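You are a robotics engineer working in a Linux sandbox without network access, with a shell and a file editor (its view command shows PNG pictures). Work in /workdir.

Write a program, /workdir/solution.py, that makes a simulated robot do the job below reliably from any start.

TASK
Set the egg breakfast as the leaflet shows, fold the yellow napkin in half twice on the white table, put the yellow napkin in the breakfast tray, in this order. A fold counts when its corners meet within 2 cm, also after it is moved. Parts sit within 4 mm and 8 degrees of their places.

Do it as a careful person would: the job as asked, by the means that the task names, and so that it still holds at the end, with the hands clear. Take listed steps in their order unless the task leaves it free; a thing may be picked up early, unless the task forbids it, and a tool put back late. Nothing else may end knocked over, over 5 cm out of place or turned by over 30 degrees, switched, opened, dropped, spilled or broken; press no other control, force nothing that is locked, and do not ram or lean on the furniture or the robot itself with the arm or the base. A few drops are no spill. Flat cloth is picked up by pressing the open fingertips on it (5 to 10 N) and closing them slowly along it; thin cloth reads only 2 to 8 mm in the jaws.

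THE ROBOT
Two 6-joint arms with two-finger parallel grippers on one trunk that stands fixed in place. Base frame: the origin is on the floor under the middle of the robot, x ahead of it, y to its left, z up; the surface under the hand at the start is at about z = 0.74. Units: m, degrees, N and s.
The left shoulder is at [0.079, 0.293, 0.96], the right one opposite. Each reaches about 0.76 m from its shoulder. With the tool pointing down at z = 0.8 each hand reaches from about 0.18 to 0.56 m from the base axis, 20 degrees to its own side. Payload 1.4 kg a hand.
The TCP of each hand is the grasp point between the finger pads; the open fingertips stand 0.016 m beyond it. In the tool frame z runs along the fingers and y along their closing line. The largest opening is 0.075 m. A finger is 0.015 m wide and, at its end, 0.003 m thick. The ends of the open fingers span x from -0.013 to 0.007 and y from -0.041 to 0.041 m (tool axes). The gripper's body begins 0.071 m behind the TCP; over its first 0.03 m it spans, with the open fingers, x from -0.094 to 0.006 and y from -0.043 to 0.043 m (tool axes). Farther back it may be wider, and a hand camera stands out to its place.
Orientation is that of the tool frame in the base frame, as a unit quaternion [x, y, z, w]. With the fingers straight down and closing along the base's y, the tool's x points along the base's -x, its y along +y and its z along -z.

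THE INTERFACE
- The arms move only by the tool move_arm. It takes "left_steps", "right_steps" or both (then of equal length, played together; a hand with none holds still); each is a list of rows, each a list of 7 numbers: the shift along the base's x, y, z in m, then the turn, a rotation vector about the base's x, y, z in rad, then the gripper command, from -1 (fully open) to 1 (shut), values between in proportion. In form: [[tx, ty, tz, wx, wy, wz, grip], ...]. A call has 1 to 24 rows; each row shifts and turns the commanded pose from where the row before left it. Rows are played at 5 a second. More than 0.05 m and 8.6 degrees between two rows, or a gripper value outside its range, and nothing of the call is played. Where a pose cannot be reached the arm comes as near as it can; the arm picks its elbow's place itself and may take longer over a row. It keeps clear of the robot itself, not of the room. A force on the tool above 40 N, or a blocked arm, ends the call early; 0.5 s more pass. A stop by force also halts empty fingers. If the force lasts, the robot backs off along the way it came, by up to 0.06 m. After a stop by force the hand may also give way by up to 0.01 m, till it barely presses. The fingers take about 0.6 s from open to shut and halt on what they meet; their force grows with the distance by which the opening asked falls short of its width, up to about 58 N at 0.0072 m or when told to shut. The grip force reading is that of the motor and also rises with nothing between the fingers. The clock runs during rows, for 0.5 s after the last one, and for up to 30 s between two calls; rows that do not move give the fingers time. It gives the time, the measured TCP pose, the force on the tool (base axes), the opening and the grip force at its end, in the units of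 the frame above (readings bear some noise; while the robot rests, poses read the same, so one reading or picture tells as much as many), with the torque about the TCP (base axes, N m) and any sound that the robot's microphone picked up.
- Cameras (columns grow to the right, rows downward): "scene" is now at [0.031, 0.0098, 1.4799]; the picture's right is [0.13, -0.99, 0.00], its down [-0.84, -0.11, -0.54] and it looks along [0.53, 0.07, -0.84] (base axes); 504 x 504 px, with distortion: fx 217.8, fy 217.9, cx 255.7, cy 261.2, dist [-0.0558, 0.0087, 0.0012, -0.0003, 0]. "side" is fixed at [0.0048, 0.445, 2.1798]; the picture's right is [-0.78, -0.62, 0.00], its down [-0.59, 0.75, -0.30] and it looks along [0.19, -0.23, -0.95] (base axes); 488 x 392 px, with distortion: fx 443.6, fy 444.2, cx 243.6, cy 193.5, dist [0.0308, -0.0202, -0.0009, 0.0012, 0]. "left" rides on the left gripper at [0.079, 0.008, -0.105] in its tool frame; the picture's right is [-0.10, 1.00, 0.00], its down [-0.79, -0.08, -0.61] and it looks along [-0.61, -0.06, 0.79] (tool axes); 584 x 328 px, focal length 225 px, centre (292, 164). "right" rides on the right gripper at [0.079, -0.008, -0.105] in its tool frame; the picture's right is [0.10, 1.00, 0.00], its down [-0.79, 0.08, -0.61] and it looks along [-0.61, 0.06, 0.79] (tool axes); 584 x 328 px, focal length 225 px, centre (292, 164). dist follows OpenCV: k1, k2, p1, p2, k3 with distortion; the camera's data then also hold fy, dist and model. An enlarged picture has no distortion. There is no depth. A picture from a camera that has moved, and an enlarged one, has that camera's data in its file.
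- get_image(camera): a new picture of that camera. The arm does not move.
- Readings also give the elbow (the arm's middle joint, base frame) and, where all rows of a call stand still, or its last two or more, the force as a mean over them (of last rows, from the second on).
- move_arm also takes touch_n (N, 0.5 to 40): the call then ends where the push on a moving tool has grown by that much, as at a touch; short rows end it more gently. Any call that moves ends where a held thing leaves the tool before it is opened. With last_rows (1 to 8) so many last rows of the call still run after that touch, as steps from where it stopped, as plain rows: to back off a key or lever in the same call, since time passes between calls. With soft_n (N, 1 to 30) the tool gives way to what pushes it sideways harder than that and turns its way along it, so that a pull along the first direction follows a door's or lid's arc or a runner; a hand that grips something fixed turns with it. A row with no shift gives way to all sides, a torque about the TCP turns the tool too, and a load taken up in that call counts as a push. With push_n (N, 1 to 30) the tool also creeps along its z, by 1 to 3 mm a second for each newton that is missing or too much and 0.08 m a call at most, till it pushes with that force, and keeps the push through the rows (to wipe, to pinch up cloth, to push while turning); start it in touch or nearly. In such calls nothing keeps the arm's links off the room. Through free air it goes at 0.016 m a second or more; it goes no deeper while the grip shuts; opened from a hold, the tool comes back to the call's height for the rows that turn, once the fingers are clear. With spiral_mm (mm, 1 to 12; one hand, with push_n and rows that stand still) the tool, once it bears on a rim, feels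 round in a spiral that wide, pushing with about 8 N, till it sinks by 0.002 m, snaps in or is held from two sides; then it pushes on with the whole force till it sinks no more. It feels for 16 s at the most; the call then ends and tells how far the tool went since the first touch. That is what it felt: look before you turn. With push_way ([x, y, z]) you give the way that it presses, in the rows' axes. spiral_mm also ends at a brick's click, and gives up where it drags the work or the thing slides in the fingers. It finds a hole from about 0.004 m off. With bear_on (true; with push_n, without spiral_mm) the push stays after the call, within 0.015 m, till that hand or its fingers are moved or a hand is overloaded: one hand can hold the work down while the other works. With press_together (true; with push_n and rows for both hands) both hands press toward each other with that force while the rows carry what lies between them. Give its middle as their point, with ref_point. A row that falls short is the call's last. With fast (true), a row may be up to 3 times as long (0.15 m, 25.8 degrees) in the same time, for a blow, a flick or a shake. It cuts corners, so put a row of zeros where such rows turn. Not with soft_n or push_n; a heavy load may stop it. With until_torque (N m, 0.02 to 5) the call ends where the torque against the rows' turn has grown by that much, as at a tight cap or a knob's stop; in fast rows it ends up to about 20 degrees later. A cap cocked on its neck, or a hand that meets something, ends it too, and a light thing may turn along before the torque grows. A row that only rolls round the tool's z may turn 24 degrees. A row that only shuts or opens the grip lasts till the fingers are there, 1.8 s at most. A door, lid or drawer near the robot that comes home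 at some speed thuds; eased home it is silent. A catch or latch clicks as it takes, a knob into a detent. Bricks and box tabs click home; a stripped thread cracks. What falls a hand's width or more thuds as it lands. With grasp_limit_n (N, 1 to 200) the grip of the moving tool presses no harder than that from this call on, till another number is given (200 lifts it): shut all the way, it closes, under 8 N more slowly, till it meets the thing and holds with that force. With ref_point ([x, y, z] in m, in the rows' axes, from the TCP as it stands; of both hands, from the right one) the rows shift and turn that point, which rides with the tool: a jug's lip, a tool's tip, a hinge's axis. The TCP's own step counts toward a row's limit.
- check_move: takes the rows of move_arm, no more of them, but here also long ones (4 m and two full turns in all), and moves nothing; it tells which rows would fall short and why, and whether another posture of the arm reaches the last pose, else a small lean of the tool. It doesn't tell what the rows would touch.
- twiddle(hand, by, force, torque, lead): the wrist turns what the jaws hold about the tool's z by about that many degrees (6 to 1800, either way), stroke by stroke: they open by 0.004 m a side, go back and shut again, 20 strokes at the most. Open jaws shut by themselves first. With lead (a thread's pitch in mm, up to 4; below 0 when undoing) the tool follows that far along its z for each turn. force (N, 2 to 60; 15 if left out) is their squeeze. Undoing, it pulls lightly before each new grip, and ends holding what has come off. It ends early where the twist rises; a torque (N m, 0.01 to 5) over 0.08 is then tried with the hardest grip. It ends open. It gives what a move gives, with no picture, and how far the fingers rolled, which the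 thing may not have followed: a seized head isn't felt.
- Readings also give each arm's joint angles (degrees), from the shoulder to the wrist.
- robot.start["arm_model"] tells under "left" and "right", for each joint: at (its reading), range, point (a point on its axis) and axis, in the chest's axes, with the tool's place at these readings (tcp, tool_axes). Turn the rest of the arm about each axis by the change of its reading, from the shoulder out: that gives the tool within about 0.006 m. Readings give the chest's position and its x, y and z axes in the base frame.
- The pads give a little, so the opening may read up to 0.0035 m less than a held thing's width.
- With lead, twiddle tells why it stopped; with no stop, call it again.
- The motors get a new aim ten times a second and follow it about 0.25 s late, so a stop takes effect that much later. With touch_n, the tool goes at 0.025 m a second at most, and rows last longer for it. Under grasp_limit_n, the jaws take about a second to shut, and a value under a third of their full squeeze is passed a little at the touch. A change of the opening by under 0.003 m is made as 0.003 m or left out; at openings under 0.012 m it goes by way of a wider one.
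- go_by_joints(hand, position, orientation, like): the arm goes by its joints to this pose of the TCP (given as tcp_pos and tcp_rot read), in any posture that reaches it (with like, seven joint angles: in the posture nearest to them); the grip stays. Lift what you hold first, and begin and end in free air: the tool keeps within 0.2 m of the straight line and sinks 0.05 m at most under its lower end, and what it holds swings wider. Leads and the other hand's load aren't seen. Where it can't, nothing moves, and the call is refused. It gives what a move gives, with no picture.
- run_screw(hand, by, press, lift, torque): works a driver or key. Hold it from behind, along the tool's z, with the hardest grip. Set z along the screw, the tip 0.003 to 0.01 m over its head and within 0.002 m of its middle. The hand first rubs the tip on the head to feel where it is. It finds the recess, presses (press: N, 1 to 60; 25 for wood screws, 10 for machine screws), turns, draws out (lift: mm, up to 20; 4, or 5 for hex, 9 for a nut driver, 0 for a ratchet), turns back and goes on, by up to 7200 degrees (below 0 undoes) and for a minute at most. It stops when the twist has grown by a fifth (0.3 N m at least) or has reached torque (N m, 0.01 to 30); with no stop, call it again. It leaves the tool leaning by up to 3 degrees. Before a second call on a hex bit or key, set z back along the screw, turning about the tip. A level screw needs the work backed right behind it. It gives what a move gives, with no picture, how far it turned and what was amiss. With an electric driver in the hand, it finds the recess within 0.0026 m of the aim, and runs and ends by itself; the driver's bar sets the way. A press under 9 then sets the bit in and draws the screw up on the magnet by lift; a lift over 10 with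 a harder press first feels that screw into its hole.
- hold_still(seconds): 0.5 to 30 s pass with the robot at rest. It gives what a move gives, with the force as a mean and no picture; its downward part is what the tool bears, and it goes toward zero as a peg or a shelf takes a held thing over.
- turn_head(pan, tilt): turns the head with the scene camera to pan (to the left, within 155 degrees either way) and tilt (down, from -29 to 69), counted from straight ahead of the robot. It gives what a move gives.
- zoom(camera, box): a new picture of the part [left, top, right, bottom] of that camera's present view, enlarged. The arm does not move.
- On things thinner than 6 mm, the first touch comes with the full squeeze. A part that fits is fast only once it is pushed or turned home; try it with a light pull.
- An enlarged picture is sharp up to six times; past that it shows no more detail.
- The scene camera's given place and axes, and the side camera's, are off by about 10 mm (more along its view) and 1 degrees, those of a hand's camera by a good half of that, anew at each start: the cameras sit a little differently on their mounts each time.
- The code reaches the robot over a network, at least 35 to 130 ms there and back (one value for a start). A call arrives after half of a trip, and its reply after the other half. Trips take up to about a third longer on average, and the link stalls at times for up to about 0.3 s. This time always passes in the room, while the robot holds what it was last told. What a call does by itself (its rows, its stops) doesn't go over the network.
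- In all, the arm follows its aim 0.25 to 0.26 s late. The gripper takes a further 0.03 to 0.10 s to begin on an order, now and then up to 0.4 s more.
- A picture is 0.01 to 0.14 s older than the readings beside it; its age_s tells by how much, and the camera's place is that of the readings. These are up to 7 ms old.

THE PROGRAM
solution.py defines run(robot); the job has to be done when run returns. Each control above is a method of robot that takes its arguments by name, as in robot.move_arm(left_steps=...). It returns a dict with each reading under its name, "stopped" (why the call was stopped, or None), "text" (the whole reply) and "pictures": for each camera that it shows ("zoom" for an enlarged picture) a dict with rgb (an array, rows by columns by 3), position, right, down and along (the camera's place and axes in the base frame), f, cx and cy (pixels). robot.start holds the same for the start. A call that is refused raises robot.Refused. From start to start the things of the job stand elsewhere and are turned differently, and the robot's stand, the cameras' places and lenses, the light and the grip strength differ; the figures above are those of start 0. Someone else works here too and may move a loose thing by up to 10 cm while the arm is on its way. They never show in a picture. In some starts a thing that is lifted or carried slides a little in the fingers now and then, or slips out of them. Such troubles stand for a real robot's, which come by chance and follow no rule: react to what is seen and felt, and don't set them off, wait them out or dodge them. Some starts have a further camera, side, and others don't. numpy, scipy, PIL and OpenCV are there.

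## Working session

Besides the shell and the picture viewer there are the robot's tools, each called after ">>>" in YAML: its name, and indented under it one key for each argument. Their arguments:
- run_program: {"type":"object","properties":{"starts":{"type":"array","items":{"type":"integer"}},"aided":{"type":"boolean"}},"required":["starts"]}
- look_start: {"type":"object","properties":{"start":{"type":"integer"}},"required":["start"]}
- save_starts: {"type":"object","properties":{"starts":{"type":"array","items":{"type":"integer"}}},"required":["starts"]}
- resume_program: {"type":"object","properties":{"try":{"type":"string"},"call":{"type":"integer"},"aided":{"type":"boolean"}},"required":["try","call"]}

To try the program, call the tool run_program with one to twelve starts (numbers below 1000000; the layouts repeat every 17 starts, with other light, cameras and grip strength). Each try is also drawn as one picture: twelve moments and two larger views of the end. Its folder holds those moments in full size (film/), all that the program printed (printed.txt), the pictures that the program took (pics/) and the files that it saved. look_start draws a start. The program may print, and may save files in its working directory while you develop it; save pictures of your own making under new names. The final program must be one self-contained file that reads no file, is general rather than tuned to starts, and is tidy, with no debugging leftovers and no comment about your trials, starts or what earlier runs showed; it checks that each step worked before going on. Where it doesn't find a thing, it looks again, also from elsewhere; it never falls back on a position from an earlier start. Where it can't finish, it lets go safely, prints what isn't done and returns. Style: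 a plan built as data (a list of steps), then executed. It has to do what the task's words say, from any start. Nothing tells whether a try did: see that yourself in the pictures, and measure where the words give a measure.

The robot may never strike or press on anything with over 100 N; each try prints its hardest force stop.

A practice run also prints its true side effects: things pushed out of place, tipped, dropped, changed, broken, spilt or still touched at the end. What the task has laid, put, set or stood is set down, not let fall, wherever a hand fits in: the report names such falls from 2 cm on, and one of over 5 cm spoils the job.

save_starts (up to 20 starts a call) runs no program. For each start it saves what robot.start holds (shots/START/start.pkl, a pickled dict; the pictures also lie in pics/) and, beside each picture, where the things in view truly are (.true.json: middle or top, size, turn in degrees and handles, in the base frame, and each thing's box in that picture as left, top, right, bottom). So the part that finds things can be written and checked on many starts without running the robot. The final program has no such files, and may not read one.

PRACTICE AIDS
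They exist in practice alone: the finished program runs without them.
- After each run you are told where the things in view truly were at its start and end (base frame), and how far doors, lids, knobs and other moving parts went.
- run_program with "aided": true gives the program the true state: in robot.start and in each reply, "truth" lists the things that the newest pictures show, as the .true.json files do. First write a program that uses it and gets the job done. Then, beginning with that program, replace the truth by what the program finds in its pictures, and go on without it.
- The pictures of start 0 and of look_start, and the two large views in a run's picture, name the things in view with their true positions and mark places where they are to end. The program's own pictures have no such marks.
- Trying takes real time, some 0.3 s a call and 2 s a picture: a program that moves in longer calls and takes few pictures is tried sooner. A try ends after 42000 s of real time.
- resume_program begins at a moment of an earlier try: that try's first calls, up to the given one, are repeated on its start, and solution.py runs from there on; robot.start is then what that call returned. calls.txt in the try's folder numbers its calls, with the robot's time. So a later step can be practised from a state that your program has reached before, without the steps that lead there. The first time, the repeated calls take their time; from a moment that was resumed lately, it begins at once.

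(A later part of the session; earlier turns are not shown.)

```bash
cd /workdir; cat tmp/st2.py; cat src/e26.py; cat src/x_spy.py; cat src/dev.py; cat src/e23.py; cat src/x_parts.py
```

```text
exec(open('tmp/cv.py').read())
def top_corner(self, tip, inward):
    steps = np.arange(-12, 108) * MM
    depth = np.minimum(*np.meshgrid(np.arange(75), np.arange(75)))
    pattern = sum(np.exp(-((depth - middle) / 2.5) ** 2) for middle in (26.7, 37.2)).astype(np.float32)
    pattern -= cv2.GaussianBlur(pattern, (0, 0), 4)
    fits = []
    for turn in np.arange(-21, 22, 3):
        ways = np.array([rot((turn + side) * DEG * Z) @ inward for side in (45, -45)])
        points = lattice(tip + steps[:, None] * ways[0], steps[:, None] * ways[1]).reshape(len(steps), -1, 3)
        pixels = self.picture.project(points)
        pale = (sample(self.picture.channels, pixels) @ np.float32([0, -1, 1]))
        pale = np.clip(pale - cv2.GaussianBlur(pale, (0, 0), 4), -0.3, 0.3) * self.picture.shows(pixels)
        scores = cv2.matchTemplate(pale, pattern, cv2.TM_CCORR_NORMED)
        at = np.unravel_index(scores.argmax(), scores.shape)
        fits.append((scores[at], points[at], ways))
    return max(fits, key=first)
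ims=[]
for s in map(int,sys.argv[1:]):
    r=CRun('034',s); first_=r.calls(r'untidy \[\[')[0]; ks=[]
    for l in r.lines:
        m=re.match(r'\[(\d+).*\] sight (left|right)',l)
        if m and int(m[1])>=first_-4: ks.append((r.before(int(m[1]),m[2]),m[2]))
    for n in (1,3,6,8):
        im=np.zeros((200,200,3),np.uint8)
        if n<len(ks):
            k,side=ks[n]; p=r.pic(k); D=r.D[k]; K=D['K']; i=side=='right'; z=K[:,2].min()+2*MM
            for hull in Fingers(D['gaps'][i]).hulls(): p.block(apply(D['arms'][i],hull),3)
            k0=next(j for j in sorted(r.D) if r.cam(j)==side); white=r.pic(k0).white()
            t=time.time(); o=Outline(p,white,z-TABLE); inward=unit([1,1,0] if n<5 else [1,-1,0]); ways=[rot(a*DEG*Z)@inward for a in (45,-45)]
            tip=o.corner(K.mean(0),(-ways[0],-ways[1]),.04); sc,P,W=top_corner(o,tip,inward); w=W[0] if n in (1,6) else W[1]; a=W[1] if n in (1,6) else W[0]
            near=o.points[o.around(tip,.06)]; near=near[(near-tip)@a<.03]; ex=((P-near)@w).max()
            print(s,n,'score %.2f'%sc,'yaw %3.0f'%(wrap(heading(W.sum(0))-heading(inward))/DEG),'exposed %3.0f'%(ex*1e3),'true %3.0f'%(((K[1]-K)@w).max()*1e3),mm((K-K[1])@w),'z',mm(K[:,2]-z+2*MM).round())
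            c=tip+.03*inward; g=np.linspace(60,-60,200)*MM; px=p.project(c+lattice(g[:,None]*X,g[:,None]*Y)).reshape(200,200,2).astype(np.float32)
            im=cv2.remap(p.rgb[...,::-1].copy(),px[...,0],px[...,1],cv2.INTER_CUBIC); q=lambda v:tuple(int(100-x/MM*200/120) for x in (v-c)[[1,0]])
            for u in W: cv2.line(im,q(P),q(P+.06*u),(255,0,0),1)
            cv2.putText(im,f'{s} {n}',(2,12),0,.45,(0,0,255),1)
        ims.append(im)
while len(ims)%8: ims.append(0*ims[0])
cv2.imwrite('tmp/m.png',np.vstack([np.hstack(ims[i:i+8]) for i in range(0,len(ims),8)]))
@recorded
def run(robot):
    c,F,shots=start_cloth(robot); smooth,gather,pat=F.smooth,F.gather,F.pat
    def sm(*a): shots('untidy'); smooth(*a); shots('smoothed')
    def ga(arm,T):
        rise=F.hands.rise
        def r(arm): robot.say('pinned gap',mm(arm.gap),'tilt',np.round(T[2,:2]/DEG)); shots('squeezed'); rise(arm)
        F.hands.rise=r; gather(arm,T); F.hands.rise=rise; shots('pinned')
    def pa(*a): pat(*a); shots('patted')
    F.smooth,F.gather,F.pat=sm,ga,pa
    cloth(robot,c,F,shots)
import sys, itertools
VIEWS=[(0,10,0,.42),(35,10,-15,.38),(-30,25,10,.34)]
def corners(robot): return np.array(robot.truth['yellow napkin'][0]['own_corners'])
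def I(v): return np.round(np.asarray(v)*1000).astype(int).tolist()
def offs(K):
    if max(norm(K[0]-K[i]) for i in (1,2,3))<.15: return f'{I(K[1:]-K[0])} max {max(I([norm(a-b) for a,b in itertools.combinations(K,2)]))}'
    return ' '.join(f'{i}-{j}:{I(K[i]-K[j])}' for i,j in ((3,0),(2,1)) if norm(K[i]-K[j])<.12)
def virtual(c):
    for (x,r),sh in zip(TRAY.RINGS,(CUP,SALT,PEPPER,CUP)):
        T=c.belief.tray@pose([x,TRAY.RING_Y,TRAY.FLOOR]); c.things.append(Thing(sh,T))
        if sh is CUP: c.things.append(Thing(BROWN_EGG,shifted(T,.019*Z)))
def watch(robot,c,F,hands=True):
    L,R=arms=c.body.arms; H=F.hands; robot.cloth=[]; look=c.belief.look; count={}
    if getattr(robot.__dict__.get('data'),'append',None) is None: robot.data=[]
    def keep(*k):
        p=look(*k)
        robot.data.append(dict(call=len(robot.log)-1,camera=p.pose,arms=[a.pose for a in arms],gaps=[a.gap for a in arms],K=corners(robot),x=c.belief.x.copy(),left=c.left)); return p
    c.belief.look=keep
    def state(): return ' '.join(f'{a.side[0].upper()}{I(fingertips(a.pose)-TABLE*Z)}g{mm(a.gap)}' for a in arms if abs(a.pose[1,3])<.62 and a.pose[0,3]>.24)
    def shots(label,eyes=()):
        y=c.belief.tray[1,3]; c.belief.look(None,box(.2,.7,y+.08,y+.6) if 'tray' not in label or label[-1] in '01' else box(.25,.7,y-.2,y+.25)); K=corners(robot)
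        robot.say('   ',label,I(K-TABLE*Z),offs(K),state())
        for a in eyes: c.belief.look(a)
    def caller(depth=2):
        f=sys._getframe(depth)
        while f.f_code.co_name in ('draw','h','drag','haul','<lambda>'): f=f.f_back
        n=f.f_code.co_name.replace('_',' '); count[n]=count.get(n,-1)+1; return f'{n} {count[n]}'
    def after(obj,name,fn):
        f=getattr(obj,name)
        def h(*a,**k):
            who=caller()  if name in ('glide','stroke') else None
            try: r=f(*a,**k)
            except Trouble as e: robot.say('TROUBLE',name,e); raise
            fn(who,r,*a,**k); return r
        setattr(obj,name,h)
    post=H.posture; whys=[]
    def posture(arm,point,wish,*a,**k):
        T=post(arm,point,wish,*a,**k); J=H.crowding(arm,T,**{n:v for n,v in k.items() if n in ('opening','others','room')})
        whys.append(f"{arm.side[0]}{(rotvec(wish.T@T[:3,:3])/DEG).round().astype(int).tolist()}".replace(' ','')+(f'J{J:.0f}' if J>1.5 else '')); return T
    H.posture=posture
    def flush():
        odd=[w for w in whys if 'J' in w]; del whys[:]; return ' '.join(odd)
    def glided(who,r,keys,*a,**k):
        odd=flush()
        if odd: robot.say('      keys',odd)
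        shots(who,list(keys[0]) if hands and k.get('rest') else ())
    after(H,'glide',glided)
    def stroked(who,r,arm,keys,*a): robot.say('stroke',I(fingertips(keys[0])[:2]),I((fingertips(keys[-1])-fingertips(keys[0]))[:2]),'did',I(r[:2]),flush()); shots(who)
    after(H,'stroke',stroked)
    feel=c.belief.feel
    def felt(arm,spot,n,o,q=None):
        at=lambda:fingertips(arm.true(arm.q if q is None else q,arm.errors)); p=at(); feel(arm,spot,n,o,q); robot.say('felt' if q is None else 'rehearsed',n,mm(at()-p))
    c.belief.feel=felt
    def near(P): K=corners(robot); return I((P-K[np.linalg.norm(K-P,axis=1).argmin()])[:2])
    after(F,'survey',lambda who,r,*a:robot.say('survey',I(np.linalg.norm(sides(r[1]),axis=1)),round(heading(sides(r[1])[1])/DEG),[near(P) for P in r[1]],'   seen',I(corners(robot)-TABLE*Z),offs(corners(robot))))
    after(F,'corner',lambda who,r,arm,n,*a:robot.say('sight '+arm.side if arm else 'corner','HIDDEN' if r is n else '','moved',I((r-n)[:2]),'err',near(r)))
    after(F,'jutting',lambda who,r,n,*a:robot.say('jutting',I(r[0]),'over',I(r[1]-c.left),'moved',I((r-n)[:2]),'true',I(corners(robot)-[0,c.left,TABLE])))
    after(F,'grip',lambda who,r,P,*a:(robot.say('grip',r,'hold',I(P-fingertips(L.pose)),flush()),shots('gripped',[L])))
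    after(F,'straddle',lambda who,r,*a:(robot.say('straddle',I(r),I((corners(robot)[3]-fingertips(R.pose))@R.pose[:3,:3]),flush()),shots('both',[R])))
    after(F,'find_edges',lambda who,r:robot.say('edges',I(c.near-robot.truth['white table'][0]['top'][0]+.35),I(c.left-robot.truth['white table'][0]['top'][1]-.708),flush()))
    for n in ('present','take','bring','free','turn_packet'): after(F,n,lambda *a:None)
    see=Drape.see0=getattr(Drape,'see0',Drape.see_inset)
    def see_inset(s,arm): see(s,arm); robot.say('insets',I(list(s.insets.values())),'tail',I(s.tails[L]),'skew',round(s.skew))
    Drape.see_inset=see_inset
    hem=Drape.hem0=getattr(Drape,'hem0',Drape.see_hem)
    def see_hem(s): hem(s); robot.say('hem err',*map(near,s.corners.values()))
    Drape.see_hem=see_hem
    mv=c.body.move
    def move(paths,*a,**k):
        r=mv(paths,*a,**k)
        for arm,p in paths.items():
            e=arm.pose[:3,3]-p[-1][:3,3]
            if norm(e)>12*MM and 'pushes' not in k and sys._getframe(1).f_code.co_name not in ('travel','stroke'): robot.say('  off',sys._getframe(1).f_code.co_name,arm.side,I(e))
        return r
    c.body.move=move; return shots
def start_cloth(robot):
    c=Cell(robot); F=Folder(c); L,R=c.body.arms; c.park(L,R); c.find_tray(); shots=watch(robot,c,F)
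    for a in (R,L): robot.say('calib',c.calibrate(a))
    return c,F,shots
def cloth(robot,c,F,shots):
    F.free(); virtual(c); F.find_edges(); F.fold_once(); c.park(*c.body.arms); shots('FOLD 1'); F.fold_again(); c.park(*c.body.arms); shots('FOLD 2'); F.put_in_tray()
    try: F.check_tray()
    finally: shots('IN tray'); robot.say('bed',I(apply(inv(c.belief.tray),corners(robot))-TRAY.BED))

# ---- development only
import pickle, time, traceback, base64, zlib
np.set_printoptions(precision=2,suppress=True,linewidth=220,legacy='1.25')
def strip(r):
    return {a:(b if a!='pictures' else {c:{x:y for x,y in d.items() if x!='rgb'} for c,d in b.items()}) for a,b in r.items() if a!='text'}
class Recorder:
    def __init__(s,robot):
        s.robot=robot; s.start=robot.start; s.Refused=robot.Refused; s.log=[('start',{},strip(robot.start))]; s.truth={}; s.lines=[]; s.t=0; s.t0=time.time(); s.note(robot.start)
    def note(s,r):
        s.t=r.get('t',s.t)
        if 'truth' in r:
            s.seen=r['truth']
            for n in {t['name'] for t in r['truth']}: s.truth[n]=[t for t in r['truth'] if t['name']==n]
    def __getattr__(s,name):
        def call(**k):
            r=getattr(s.robot,name)(**k); s.log.append((name,k,dict(strip(r),text=r.get('text','')[:3000]))); s.note(r)
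            odd=[l for l in r.get('text','').split('\n') if l.strip() and not l.startswith(('t:','left_','right_','chest','head','truth','picture','zoom','scene','stops so far')) and 'joints allow' not in l]
            if odd and name not in ('zoom','get_image'): s.say('!!',name,' | '.join(odd)[:160])
            return r
        return call
    def say(s,*a): s.lines.append(f'[{len(s.log)-1} t={s.t:.0f} r={time.time()-s.t0:.0f}] '+' '.join(map(str,a)))
def recorded(fn):
    def run(robot):
        rec=Recorder(robot)
        try: fn(rec)
        except Trouble as e: rec.say("ENDED",e); print("ended:",e)
        except Exception: rec.say(traceback.format_exc()); print(traceback.format_exc()[-300:])
        finally: pickle.dump(rec.log,open('log.pkl','wb')); pickle.dump(rec.__dict__.get('data'),open('data.pkl','wb')); open('log.txt','w').write('\n'.join(rec.lines)+'\n')
    return run
def mm(v): return np.round(np.asarray(v)*1000,1)
def true_pose(t): return pose([t['centre'][0],t['centre'][1],TABLE],rot(t['yaw']*DEG*Z))
SIG={0: [0.46, -0.02], 1: [0.444, -0.028], 2: [0.522, -0.155], 3: [0.502, -0.083], 4: [0.393, -0.063], 5: [0.479, -0.115], 6: [0.467, -0.162], 7: [0.455, -0.119], 8: [0.491, -0.028], 9: [0.526, -0.123], 10: [0.525, -0.217], 11: [0.406, -0.057], 12: [0.461, -0.113], 13: [0.41, -0.108], 14: [0.477, -0.071], 15: [0.404, -0.137], 16: [0.495, -0.242]}
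def layout(robot):
    c=np.array(robot.truth['breakfast tray'][0]['centre'][:2]); return min(SIG,key=lambda i:norm(c-SIG[i]))
VIEWS=[(0,10,0,.42),(35,10,-15,.38),(-30,25,10,.34)]
@recorded
def run(robot):
    c=Cell(robot); L,R=c.body.arms; S=Setter(c,job()); spy(robot,c,S); b=c.belief; robot.cap=36*60
    c.park(L,R); c.find_tray(); T=true_pose(robot.truth['breakfast tray'][0]); robot.say('tray',mm(motion(b.tray@inv(T),T[:3,3])))
    S.survey()
    robot.say('calib',c.calibrate(R),'tray',mm(motion(b.tray@inv(T),T[:3,3])))
    S.survey()
    try:
        for part in S.parts:
            try: S.set(part)
            except Trouble as e: robot.say('FAILED',e)
        S.review()
    except KeyboardInterrupt: pass
    robot.say('END',[in_seat(robot,p)[:2] for p in S.parts])
def ring(k): return Seat(pose([TRAY.RINGS[k][0],TRAY.RING_Y,6*MM]),RING,7*MM)
def bowl(k): return Seat(pose([TRAY.RINGS[k][0],TRAY.RING_Y,32.3*MM]),BOWL,19*MM)
def job(egg=14):
    return [Part('egg cup',CUP,30,ring(0)),Part('egg cup',CUP,30,ring(3)),Part('salt shaker',SALT,30,ring(1)),Part('pepper shaker',PEPPER,30,ring(2)),
      Part('brown boiled egg',BROWN_EGG,egg,bowl(0)),Part('white boiled egg',WHITE_EGG,egg,bowl(3)),Part('wooden egg spoon',SPOON,25,Seat(pose([0,.0788,.016]),SLOT))]
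def nearest_truth(robot,part):
    return min(robot.truth[part.name],key=lambda t:norm(np.array(t['centre'])-part.middle))
def tilt_of(T): return np.arccos(np.clip(T[2,2],-1,1))/DEG
def versus(robot,c,part):
    """estimate and truth in the tray frame"""
    if part.pose is None: return 'none'
    t=nearest_truth(robot,part); tr=apply(inv(true_pose(robot.truth['breakfast tray'][0])),t['centre']); es=apply(inv(c.belief.tray),part.middle)
    return f"err{mm(es-tr).tolist()} tilt {tilt_of(part.pose):.0f}/{t['tilt']}"
def in_seat(robot,part):
    goal=apply(true_pose(robot.truth['breakfast tray'][0])@part.seat.pose,part.shape.middle); t=min(robot.truth[part.name],key=lambda t:norm(np.array(t['centre'])-goal))
    return mm((np.array(t['centre'])-goal)@true_pose(robot.truth['breakfast tray'][0])[:3,:3]).tolist(),t['tilt'],round(wrap((t['yaw']-robot.truth['breakfast tray'][0]['yaw'])*DEG)/DEG)
def spy(robot,c,S):
    robot.data=[]; look=c.belief.look; R=c.body.right; S.fits=[]; S.label=''
    def keep(*k):
        p=look(*k); robot.data.append(dict(call=len(robot.log)-1,label=S.label,camera=p.pose,tool=R.pose,gap=R.gap,tray=c.belief.tray,parts=[(q.name,q.pose,q.placed) for q in S.parts],truth=dict(robot.truth),hand=bool(k) and k[0] is not None,load0=R.load and R.load.pose,anchor=S.anchor,
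          arms={a.side:(a.pose,a.gap) for a in c.body.arms},side=k[0].side if k and k[0] is not None else 'scene')); return p
    c.belief.look=keep; g=globals(); lk=g['likelier']
    def lk1(f,a,b):
        def f1(x): r=f(x); S.fits.append(r); return r
        S.fits=[]; r=lk(f1,a,b); S.fits=S.fits[-2:] if len(S.fits)<=2 else [S.fits[0],S.fits[-1]]; return r
    seek0=g['seek']
    def seek1(*a,**k):
        f=seek0(*a,**k)
        if S.label.startswith(('inspect','check')): S.fits.append(f)
        return f
    g['seek']=seek1; g['likelier']=lk1; see=c.belief.see_tray
    def see1(*a,**k): S.trayfit=see(*a,**k); return S.trayfit
    c.belief.see_tray=see1
    def wrap_(name):
        f=getattr(S,name)
        def h(part,*a,**k):
            S.fits=[]; S.trayfit=None; S.label=name+' '+part.name; n=len(robot.data)
            try: return f(part,*a,**k)
            finally:
                if len(robot.data)>n: robot.data[-1].update(result=part.pose,load=R.load and R.load.pose,part=part.name,fit=S.fits[-1].pose if S.fits else None,traypose=S.trayfit and S.trayfit.pose,after=c.belief.tray)
                more=''
                if name=='sight' and part.pose is not None and R.load:
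                    sh,tu=part.shape.miss(part.pose,c.belief.tray@part.seat.pose); more=f'off{mm(-sh@c.belief.tray[:3,:3]).tolist()} {norm(tu)/DEG:.0f}d held{mm(apply(R.load.pose,part.shape.waist)).tolist()} true{in_seat(robot,part)[0]}'
                if name=='follow' and part.pose is not None: more=f'tool{mm(apply(inv(R.pose),apply(part.pose,part.shape.waist))).tolist()}'
                robot.say(' ',name,[round(x.support,2) for x in S.fits],'T%.2f'%S.trayfit.support if S.trayfit else '',versus(robot,c,part),more)
        setattr(S,name,h)
    for n in ('inspect','follow','sight','check'): wrap_(n)
    def note(name):
        f=getattr(S,name)
        def h(part,*a,**k):
            if name=='attempt':
                if time.time()-robot.t0>getattr(robot.__dict__.get('cap'),'real',1e9): raise KeyboardInterrupt
                robot.say('==',part.name)
            try: r=f(part,*a,**k)
            except Trouble as e:
                if name in ('attempt',): robot.say('TROUBLE',e,in_seat(robot,part))
                raise
            if name=='pick': robot.say('picked gap',mm(R.gap),'tilt',round(tilt_of(R.pose@pose(rotation=rot(np.pi*X)))),'q',(R.q/DEG).round().astype(int).tolist(),'place q',(R.joints(r[0])/DEG).round().astype(int).tolist(),'' if r[1] else 'VIA')
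            elif name=='attempt': robot.say('RESULT',part.name,part.sits,*in_seat(robot,part),'tray',robot.truth['breakfast tray'][0]['centre'][:2])
            return r
        setattr(S,name,h)
    for n in ('pick','attempt'): note(n)
    ins=S.insert; jd=S.judge
    def insert(part,aim,bias):
        h=ins(part,aim,bias); robot.say('  insert',mm(bias),'high',mm(h),*in_seat(robot,part)); return h
    def judge(part,pics):
        v=jd(part,pics); robot.say('  judge',part.name[:6],round(v,2),(motion(inv(c.belief.tray@part.seat.pose)@part.pose,part.shape.middle)*[1e3,1e3,1e3,57,57,57]).round(1).tolist(),*in_seat(robot,part)); return v
    S.insert=insert; S.judge=judge
    survey0=S.survey
    def survey():
        S.label='survey'; survey0()
        robot.say('survey',len(S.views),[None if p.pose is None else 'S' if p.sits else (int(1e3*norm(np.array(nearest_truth(robot,p)['centre'])-p.middle)),int(tilt_of(p.pose))) for p in S.parts])
    S.survey=survey
def true_part(t,shape): return held_at(np.array(t['centre']),rot(t['yaw']*DEG*Z)@rot(t['tilt']*DEG*Y),shape.middle)
```

```bash
cd /workdir; cat tmp/k8.py; python3 tmp/k8.py 034 2>&1 | head -70
```

```text
import re,glob,json,sys,numpy as np
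f=lambda v:' '.join('%3d'%round(x) for x in v)
for d in sorted(glob.glob(f'runs/{sys.argv[1]}_start*')):
    s=d.split('start')[1]; prev=None; n=0
    for l in open(d+'/log.txt').read().split('\n'):
        m=re.search(r'\] +(smoothed|pinned|squeezed) (\[\[.*?\]\])',l)
        if not m: continue
        K=np.array(json.loads(m.group(2))); w=m.group(1)
        if w=='squeezed': sq=K; continue
        if w=='pinned':
            tray=n>=3; a,b=([1,0],[0,-1]) if tray else ([0,1],[1,0]); way=np.array((a if n%3<2 else b)+[0]); al=np.array((b if n%3<2 else a)+[0]); n+=1
            o=(prev@way).min()
            if np.ptp(prev@way)>=9 and np.ptp(prev@way)<60: print(s,n,'pre',f(prev@way-o),'| sq',f(sq@way-o),'| post',f(K@way-o),'| along',f(prev@al-(prev@al).min()),'| z',f(sq[:,2]))
        prev=K
221 1 pre   6  12   0  12 | sq  13  12   8  17 | post  11  13   7  14 | along   9  14  15   0 | z   0   1   0   0
221 3 pre  11  15  17   0 | sq   7   8  10   7 | post   4   4   7   4 | along   1   0   1   2 | z   0   4   2   1
223 1 pre   9   7   0  17 | sq  10  11   7  17 | post   9   7   6  17 | along   0   9  18   7 | z   0  15   0   1
223 2 pre   3   1   0  11 | sq   6   7  -8   5 | post   5   0  -6   4 | along   0   4  17   5 | z   0   2   0   1
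223 3 pre   0   2  15   3 | sq   0   1   6   2 | post  -2  -4   4  -1 | along  11   6   0  10 | z   0  12   5   1
223 4 pre  15   7   0  13 | sq   8   6   9   7 | post   6  -5  -9   3 | along   0   5  11   2 | z   6  25   7   7
223 5 pre  15   4   0  12 | sq   7   1  -7   4 | post   5  -4  -9   2 | along   0   8  15   4 | z   6  16   6   6
223 6 pre   0  10  15   4 | sq   0   7   7   4 | post  -1   9   9   4 | along  14   5   0  11 | z   6   9   6   7
225 2 pre   9   1   9   0 | sq   6   6   8   6 | post   2  -3   3   2 | along   1   0   1   0 | z   0   1   4   0
225 4 pre   0   1   9   3 | sq   5   4   7   3 | post   1  -7   2   0 | along  10   0   4   2 | z   8  12  13   8
225 5 pre   8   0   9   7 | sq   4   6   7   5 | post  -1 -10   0  -1 | along  10   0   2   6 | z   8   6  10   7
225 6 pre  10   0   2   7 | sq   8   9   5  10 | post   7  -3   0   8 | along   9   0  10   9 | z   6  21  16   6
226 3 pre   6   0   6  10 | sq   5   8   7   7 | post   3  -1   3   4 | along   8   1   0   3 | z   2  12   0   1
226 4 pre  13   5   0   2 | sq  13  11  11  11 | post  10   0  -1   5 | along   0   0   4   4 | z   6  23   6   6
226 5 pre  11   1   0   6 | sq  15  12  12  11 | post   8  -2   2   6 | along   0   1   5   7 | z   8  15   9   6
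226 6 pre   0   1   5   9 | sq   4   7   6  10 | post   5   3   7  11 | along  10   0   4   8 | z  11  18  10   7
227 1 pre   0   6  13   1 | sq   6   2   8   5 | post   8   3  11   7 | along   3   0   5   0 | z   0   5   1   1
227 4 pre  10   0   3   8 | sq  14  15  18  15 | post   9   6   7  11 | along  10   0   7  11 | z   6  10   9   7
227 6 pre  10   0   8  11 | sq   8   4   4   8 | post   8   4   3   8 | along   2   1   1   0 | z   6   7  11   7
230 1 pre   3  13   7   0 | sq  10   7   7   8 | post   8   9   6   7 | along   0   7   9   9 | z   0   4   4   0
230 3 pre   0   3  10   6 | sq   1   2   7   1 | post  -3  -6   2  -2 | along   7   0   3   3 | z   0  12   2   2
230 4 pre  10   0   5   4 | sq   8   6   7   7 | post   5  -5   0   4 | along   0   3  10   2 | z   6  17  16   7
230 5 pre  10   0   5   9 | sq   7   4   0   6 | post   4  -6  -4   3 | along   0   4  12   7 | z   6  14  17   7
230 6 pre   0   5  13   7 | sq   2   2   7   3 | post   0   2   5   2 | along  10   0   2   9 | z   6   7  10   7
231 3 pre   5   6  20   0 | sq  -3  -4  11  -9 | post  -6  -7   8 -12 | along   9   0   1   4 | z   0   8   1   1
231 4 pre  11   5   0   4 | sq  10   8  -2   8 | post   6  -1  -6  -4 | along   2   5  20   0 | z   6  22   9   7
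231 5 pre  12   5   0   2 | sq   5  -2  -8   3 | post   3  -4  -8  -5 | along   1   6  19   0 | z   6  17   9   6
231 6 pre   0   5  19   1 | sq   4   4  16   4 | post   7   7  21   3 | along  11   4   0   3 | z   7  17  10   8
232 1 pre  10  15  16   0 | sq   8   7   8   7 | post   7   7   9   4 | along   5  11  15   0 | z   0  16  10   0
232 3 pre   6  10  15   0 | sq   6  10  15   0 | post   6  10  15   0 | along   7   0   2   2 | z   4  13  13   0
232 6 pre   4  18  16   0 | sq   4  18  16   0 | post   4  18  16   0 | along   9   0   4   9 | z   6  20  12  13
234 1 pre   8   4   0   9 | sq  14   9   6  15 | post  12   9   5  13 | along   8  13  16   0 | z   0   0   0   0
234 3 pre   9  10  17   0 | sq  12  15  15  -2 | post   9   5  11  -6 | along  10   0   4  13 | z   0   3   0   3
234 4 pre   9   0   3  12 | sq   8   8   4   7 | post   7  -3  -1   6 | along  12   7  16   0 | z   6  12  11   6
234 5 pre  10   0   2   9 | sq   5  -7  -4  15 | post   3  -9  -6  10 | along  12   9  18   0 | z   6   6   8   7
234 6 pre  12  10  18   0 | sq   7   5  13  -2 | post   7   5  13  -2 | along  12   0   3  19 | z   6   9   7   7
235 1 pre   4   3   0   9 | sq   6   6   6   2 | post   4  -1   2   0 | along   6   8   7   0 | z   0   6   1   0
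236 1 pre   0  10   4   6 | sq   7   9  10   5 | post   5   8   6   4 | along  22   5   6   0 | z   0  22   2   0
236 3 pre  26   6   5   0 | sq  15   6   8 -10 | post  14 -11   2 -12 | along   0   0   2   6 | z   0  30   3   0
236 4 pre   5  17   2   0 | sq   7  15  11  12 | post   3   9   4   3 | along  21   7  15   0 | z   6  19  13   6
236 6 pre  22   4  14   0 | sq  15   7   9   7 | post  16   1   9   4 | along   0   7   1   8 | z   8  17  18   7
237 1 pre   0  11  10   0 | sq   7   5   7   8 | post   6   4   6   0 | along  10  31  17   0 | z   0   6   1   0
237 3 pre  16  31  23   0 | sq   6  20  13   3 | post   6  21  14  -3 | along   4   0   2   7 | z   0   2   1   0
```

```bash
cd /workdir; cat tmp/cv.py | head -60; python3 tmp/st2.py 221 223 230 231 232 234 236 2>&1 | tail -32
```

```text
exec(open('src/off.py').read()); sys.path.insert(0,'tmp')
from stg import stages,get
import re
XY={0:(256,510),1:(256,510),8:(256,510),2:(306,360),3:(306,460),4:(206,460),11:(206,460),5:(256,410),7:(256,410),12:(256,410),6:(256,360),9:(306,410),10:(306,310),13:(206,410),15:(206,410),14:(256,460),16:(256,310)}
class CRun:
    def __init__(s,run,start):
        s.d=f'runs/{run}_start{start}'; s.r=Replay(s.d); s.D={x['call']:x for x in pickle.load(open(s.d+'/data.pkl','rb'))}; s.S=stages(s.d); s.lines=open(s.d+'/log.txt').read().split('\n'); s.near,s.left=np.array(XY[start%17])*MM
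    def cam(s,k): l=s.r.log[k]; return l[1]['camera']
    def pic(s,k):
        p=Picture(list(s.r.reply(k)['pictures'].values())[0]); p.pose=s.D[k]['camera']; return p
    def calls(s,text): return [int(l[1:].split()[0]) for l in s.lines if re.search(r'\] +'+text,l)]
    def after(s,k,cam): return next((j for j in sorted(s.D) if j>k and s.cam(j)==cam),None)
    def before(s,k,cam): return next((j for j in sorted(s.D)[::-1] if j<=k and s.cam(j)==cam),None)
    def at(s,lab,n=0): h=get(s.S,lab,n); return h and h[1]
STARTS=(34,35,36,37,38,39,40,43,44,47,48,50)
def mm(v): return np.round(np.asarray(v)*1000,1)
221 1 score 0.75 yaw   6 exposed   9 true  12 [ -5.4   0.  -12.    1.5] z [-0. 11. 13.  6.]
221 3 score 0.65 yaw   6 exposed   9 true  15 [ -3.9   0.    2.1 -14.7] z [-0. 15. 14.  2.]
221 6 score 0.82 yaw  -6 exposed  10 true   6 [-5.3  0.  -5.5 -2.9] z [-0.  6.  6.  3.]
221 8 score 0.80 yaw   0 exposed   5 true   1 [-1.  0.  7.  4.] z [-0.  6. 10.  4.]
223 1 score 0.75 yaw   6 exposed   0 true   8 [ 2.9  0.  -7.9 10.2] z [-0. -0. -0.  2.]
223 3 score 0.59 yaw   3 exposed   1 true   2 [-1.7  0.  12.7  1.2] z [-0.  1. -0.  1.]
223 6 score 0.73 yaw   6 exposed   1 true   8 [ 8.5  0.  -7.6  6.3] z [-0.  3. -0.  1.]
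223 8 score 0.61 yaw  15 exposed   5 true   7 [-7.3  0.   3.5 -4.2] z [-0.  9. -0. -0.]
230 1 score 0.76 yaw  15 exposed   3 true  13 [ -7.8   0.   -6.3 -13.1] z [-0. 15.  2. -0.]
230 3 score 0.56 yaw   3 exposed   3 true   3 [-2.6  0.   7.1  3.2] z [-0.  4.  3. -0.]
230 6 score 0.86 yaw   3 exposed   4 true   0 [10.1  0.   4.6  4. ] z [-0.  1.  3.  2.]
230 8 score 0.64 yaw   9 exposed   9 true   3 [-3.4  0.   8.2  3.4] z [-0.  5.  9.  1.]
231 1 score 0.77 yaw   3 exposed   0 true   6 [-3.6  0.  -6.4 -1.6] z [-0.  6.  8. -0.]
231 3 score 0.62 yaw   6 exposed  19 true   6 [-0.1  0.  14.  -5.5] z [-0.  8.  3.  1.]
231 6 score 0.84 yaw  -3 exposed  -6 true   4 [ 5.8  0.  -4.2 -1.3] z [-0.  6.  2. -0.]
231 8 score 0.62 yaw  -3 exposed  17 true   5 [-5.4  0.  14.2 -3.9] z [ 1. 11.  3. -0.]
232 1 score 0.66 yaw  21 exposed   1 true  10 [ -2.5   0.   -0.5 -10.1] z [-0. 15. 15. -0.]
232 3 score 0.60 yaw  15 exposed  10 true   9 [-2.1  0.   5.3 -9.1] z [ 4. 13. 13. -0.]
232 6 score 0.75 yaw   0 exposed  14 true   5 [ 2.  0. -5. -3.] z [-0.  6.  8. 11.]
232 8 score 0.60 yaw   6 exposed  19 true  17 [-13.    0.   -1.6 -17. ] z [-0. 14.  6.  7.]
234 1 score 0.86 yaw   9 exposed   1 true   4 [ 4.7  0.  -4.4  7. ] z [-0.  3.  1.  1.]
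234 3 score 0.44 yaw  15 exposed  12 true   6 [ 1.6  0.   7.8 -6.3] z [-0. -0.  1.  1.]
234 6 score 0.73 yaw   3 exposed  -6 true   0 [ 8.7  0.   2.5 12.3] z [-0. 10.  7. -0.]
234 8 score 0.76 yaw   3 exposed  12 true   9 [ 2.6  0.   8.1 -9. ] z [-0. -0.  2. -0.]
236 1 score 0.87 yaw  -6 exposed   5 true   8 [-8.2  0.  -5.9 -4.5] z [-0.  6.  1. -0.]
236 3 score 0.58 yaw  -9 exposed  -0 true   7 [19.8  0.  -1.3 -6.9] z [-0. 20.  6. -0.]
236 6 score 0.68 yaw   6 exposed  -2 true  16 [-13.4   0.  -15.8 -16.2] z [-0. 15.  2. -0.]
236 8 score 0.63 yaw   6 exposed   2 true   4 [17.2  0.   9.3 -3.9] z [ 1.  8.  8. -0.]
```

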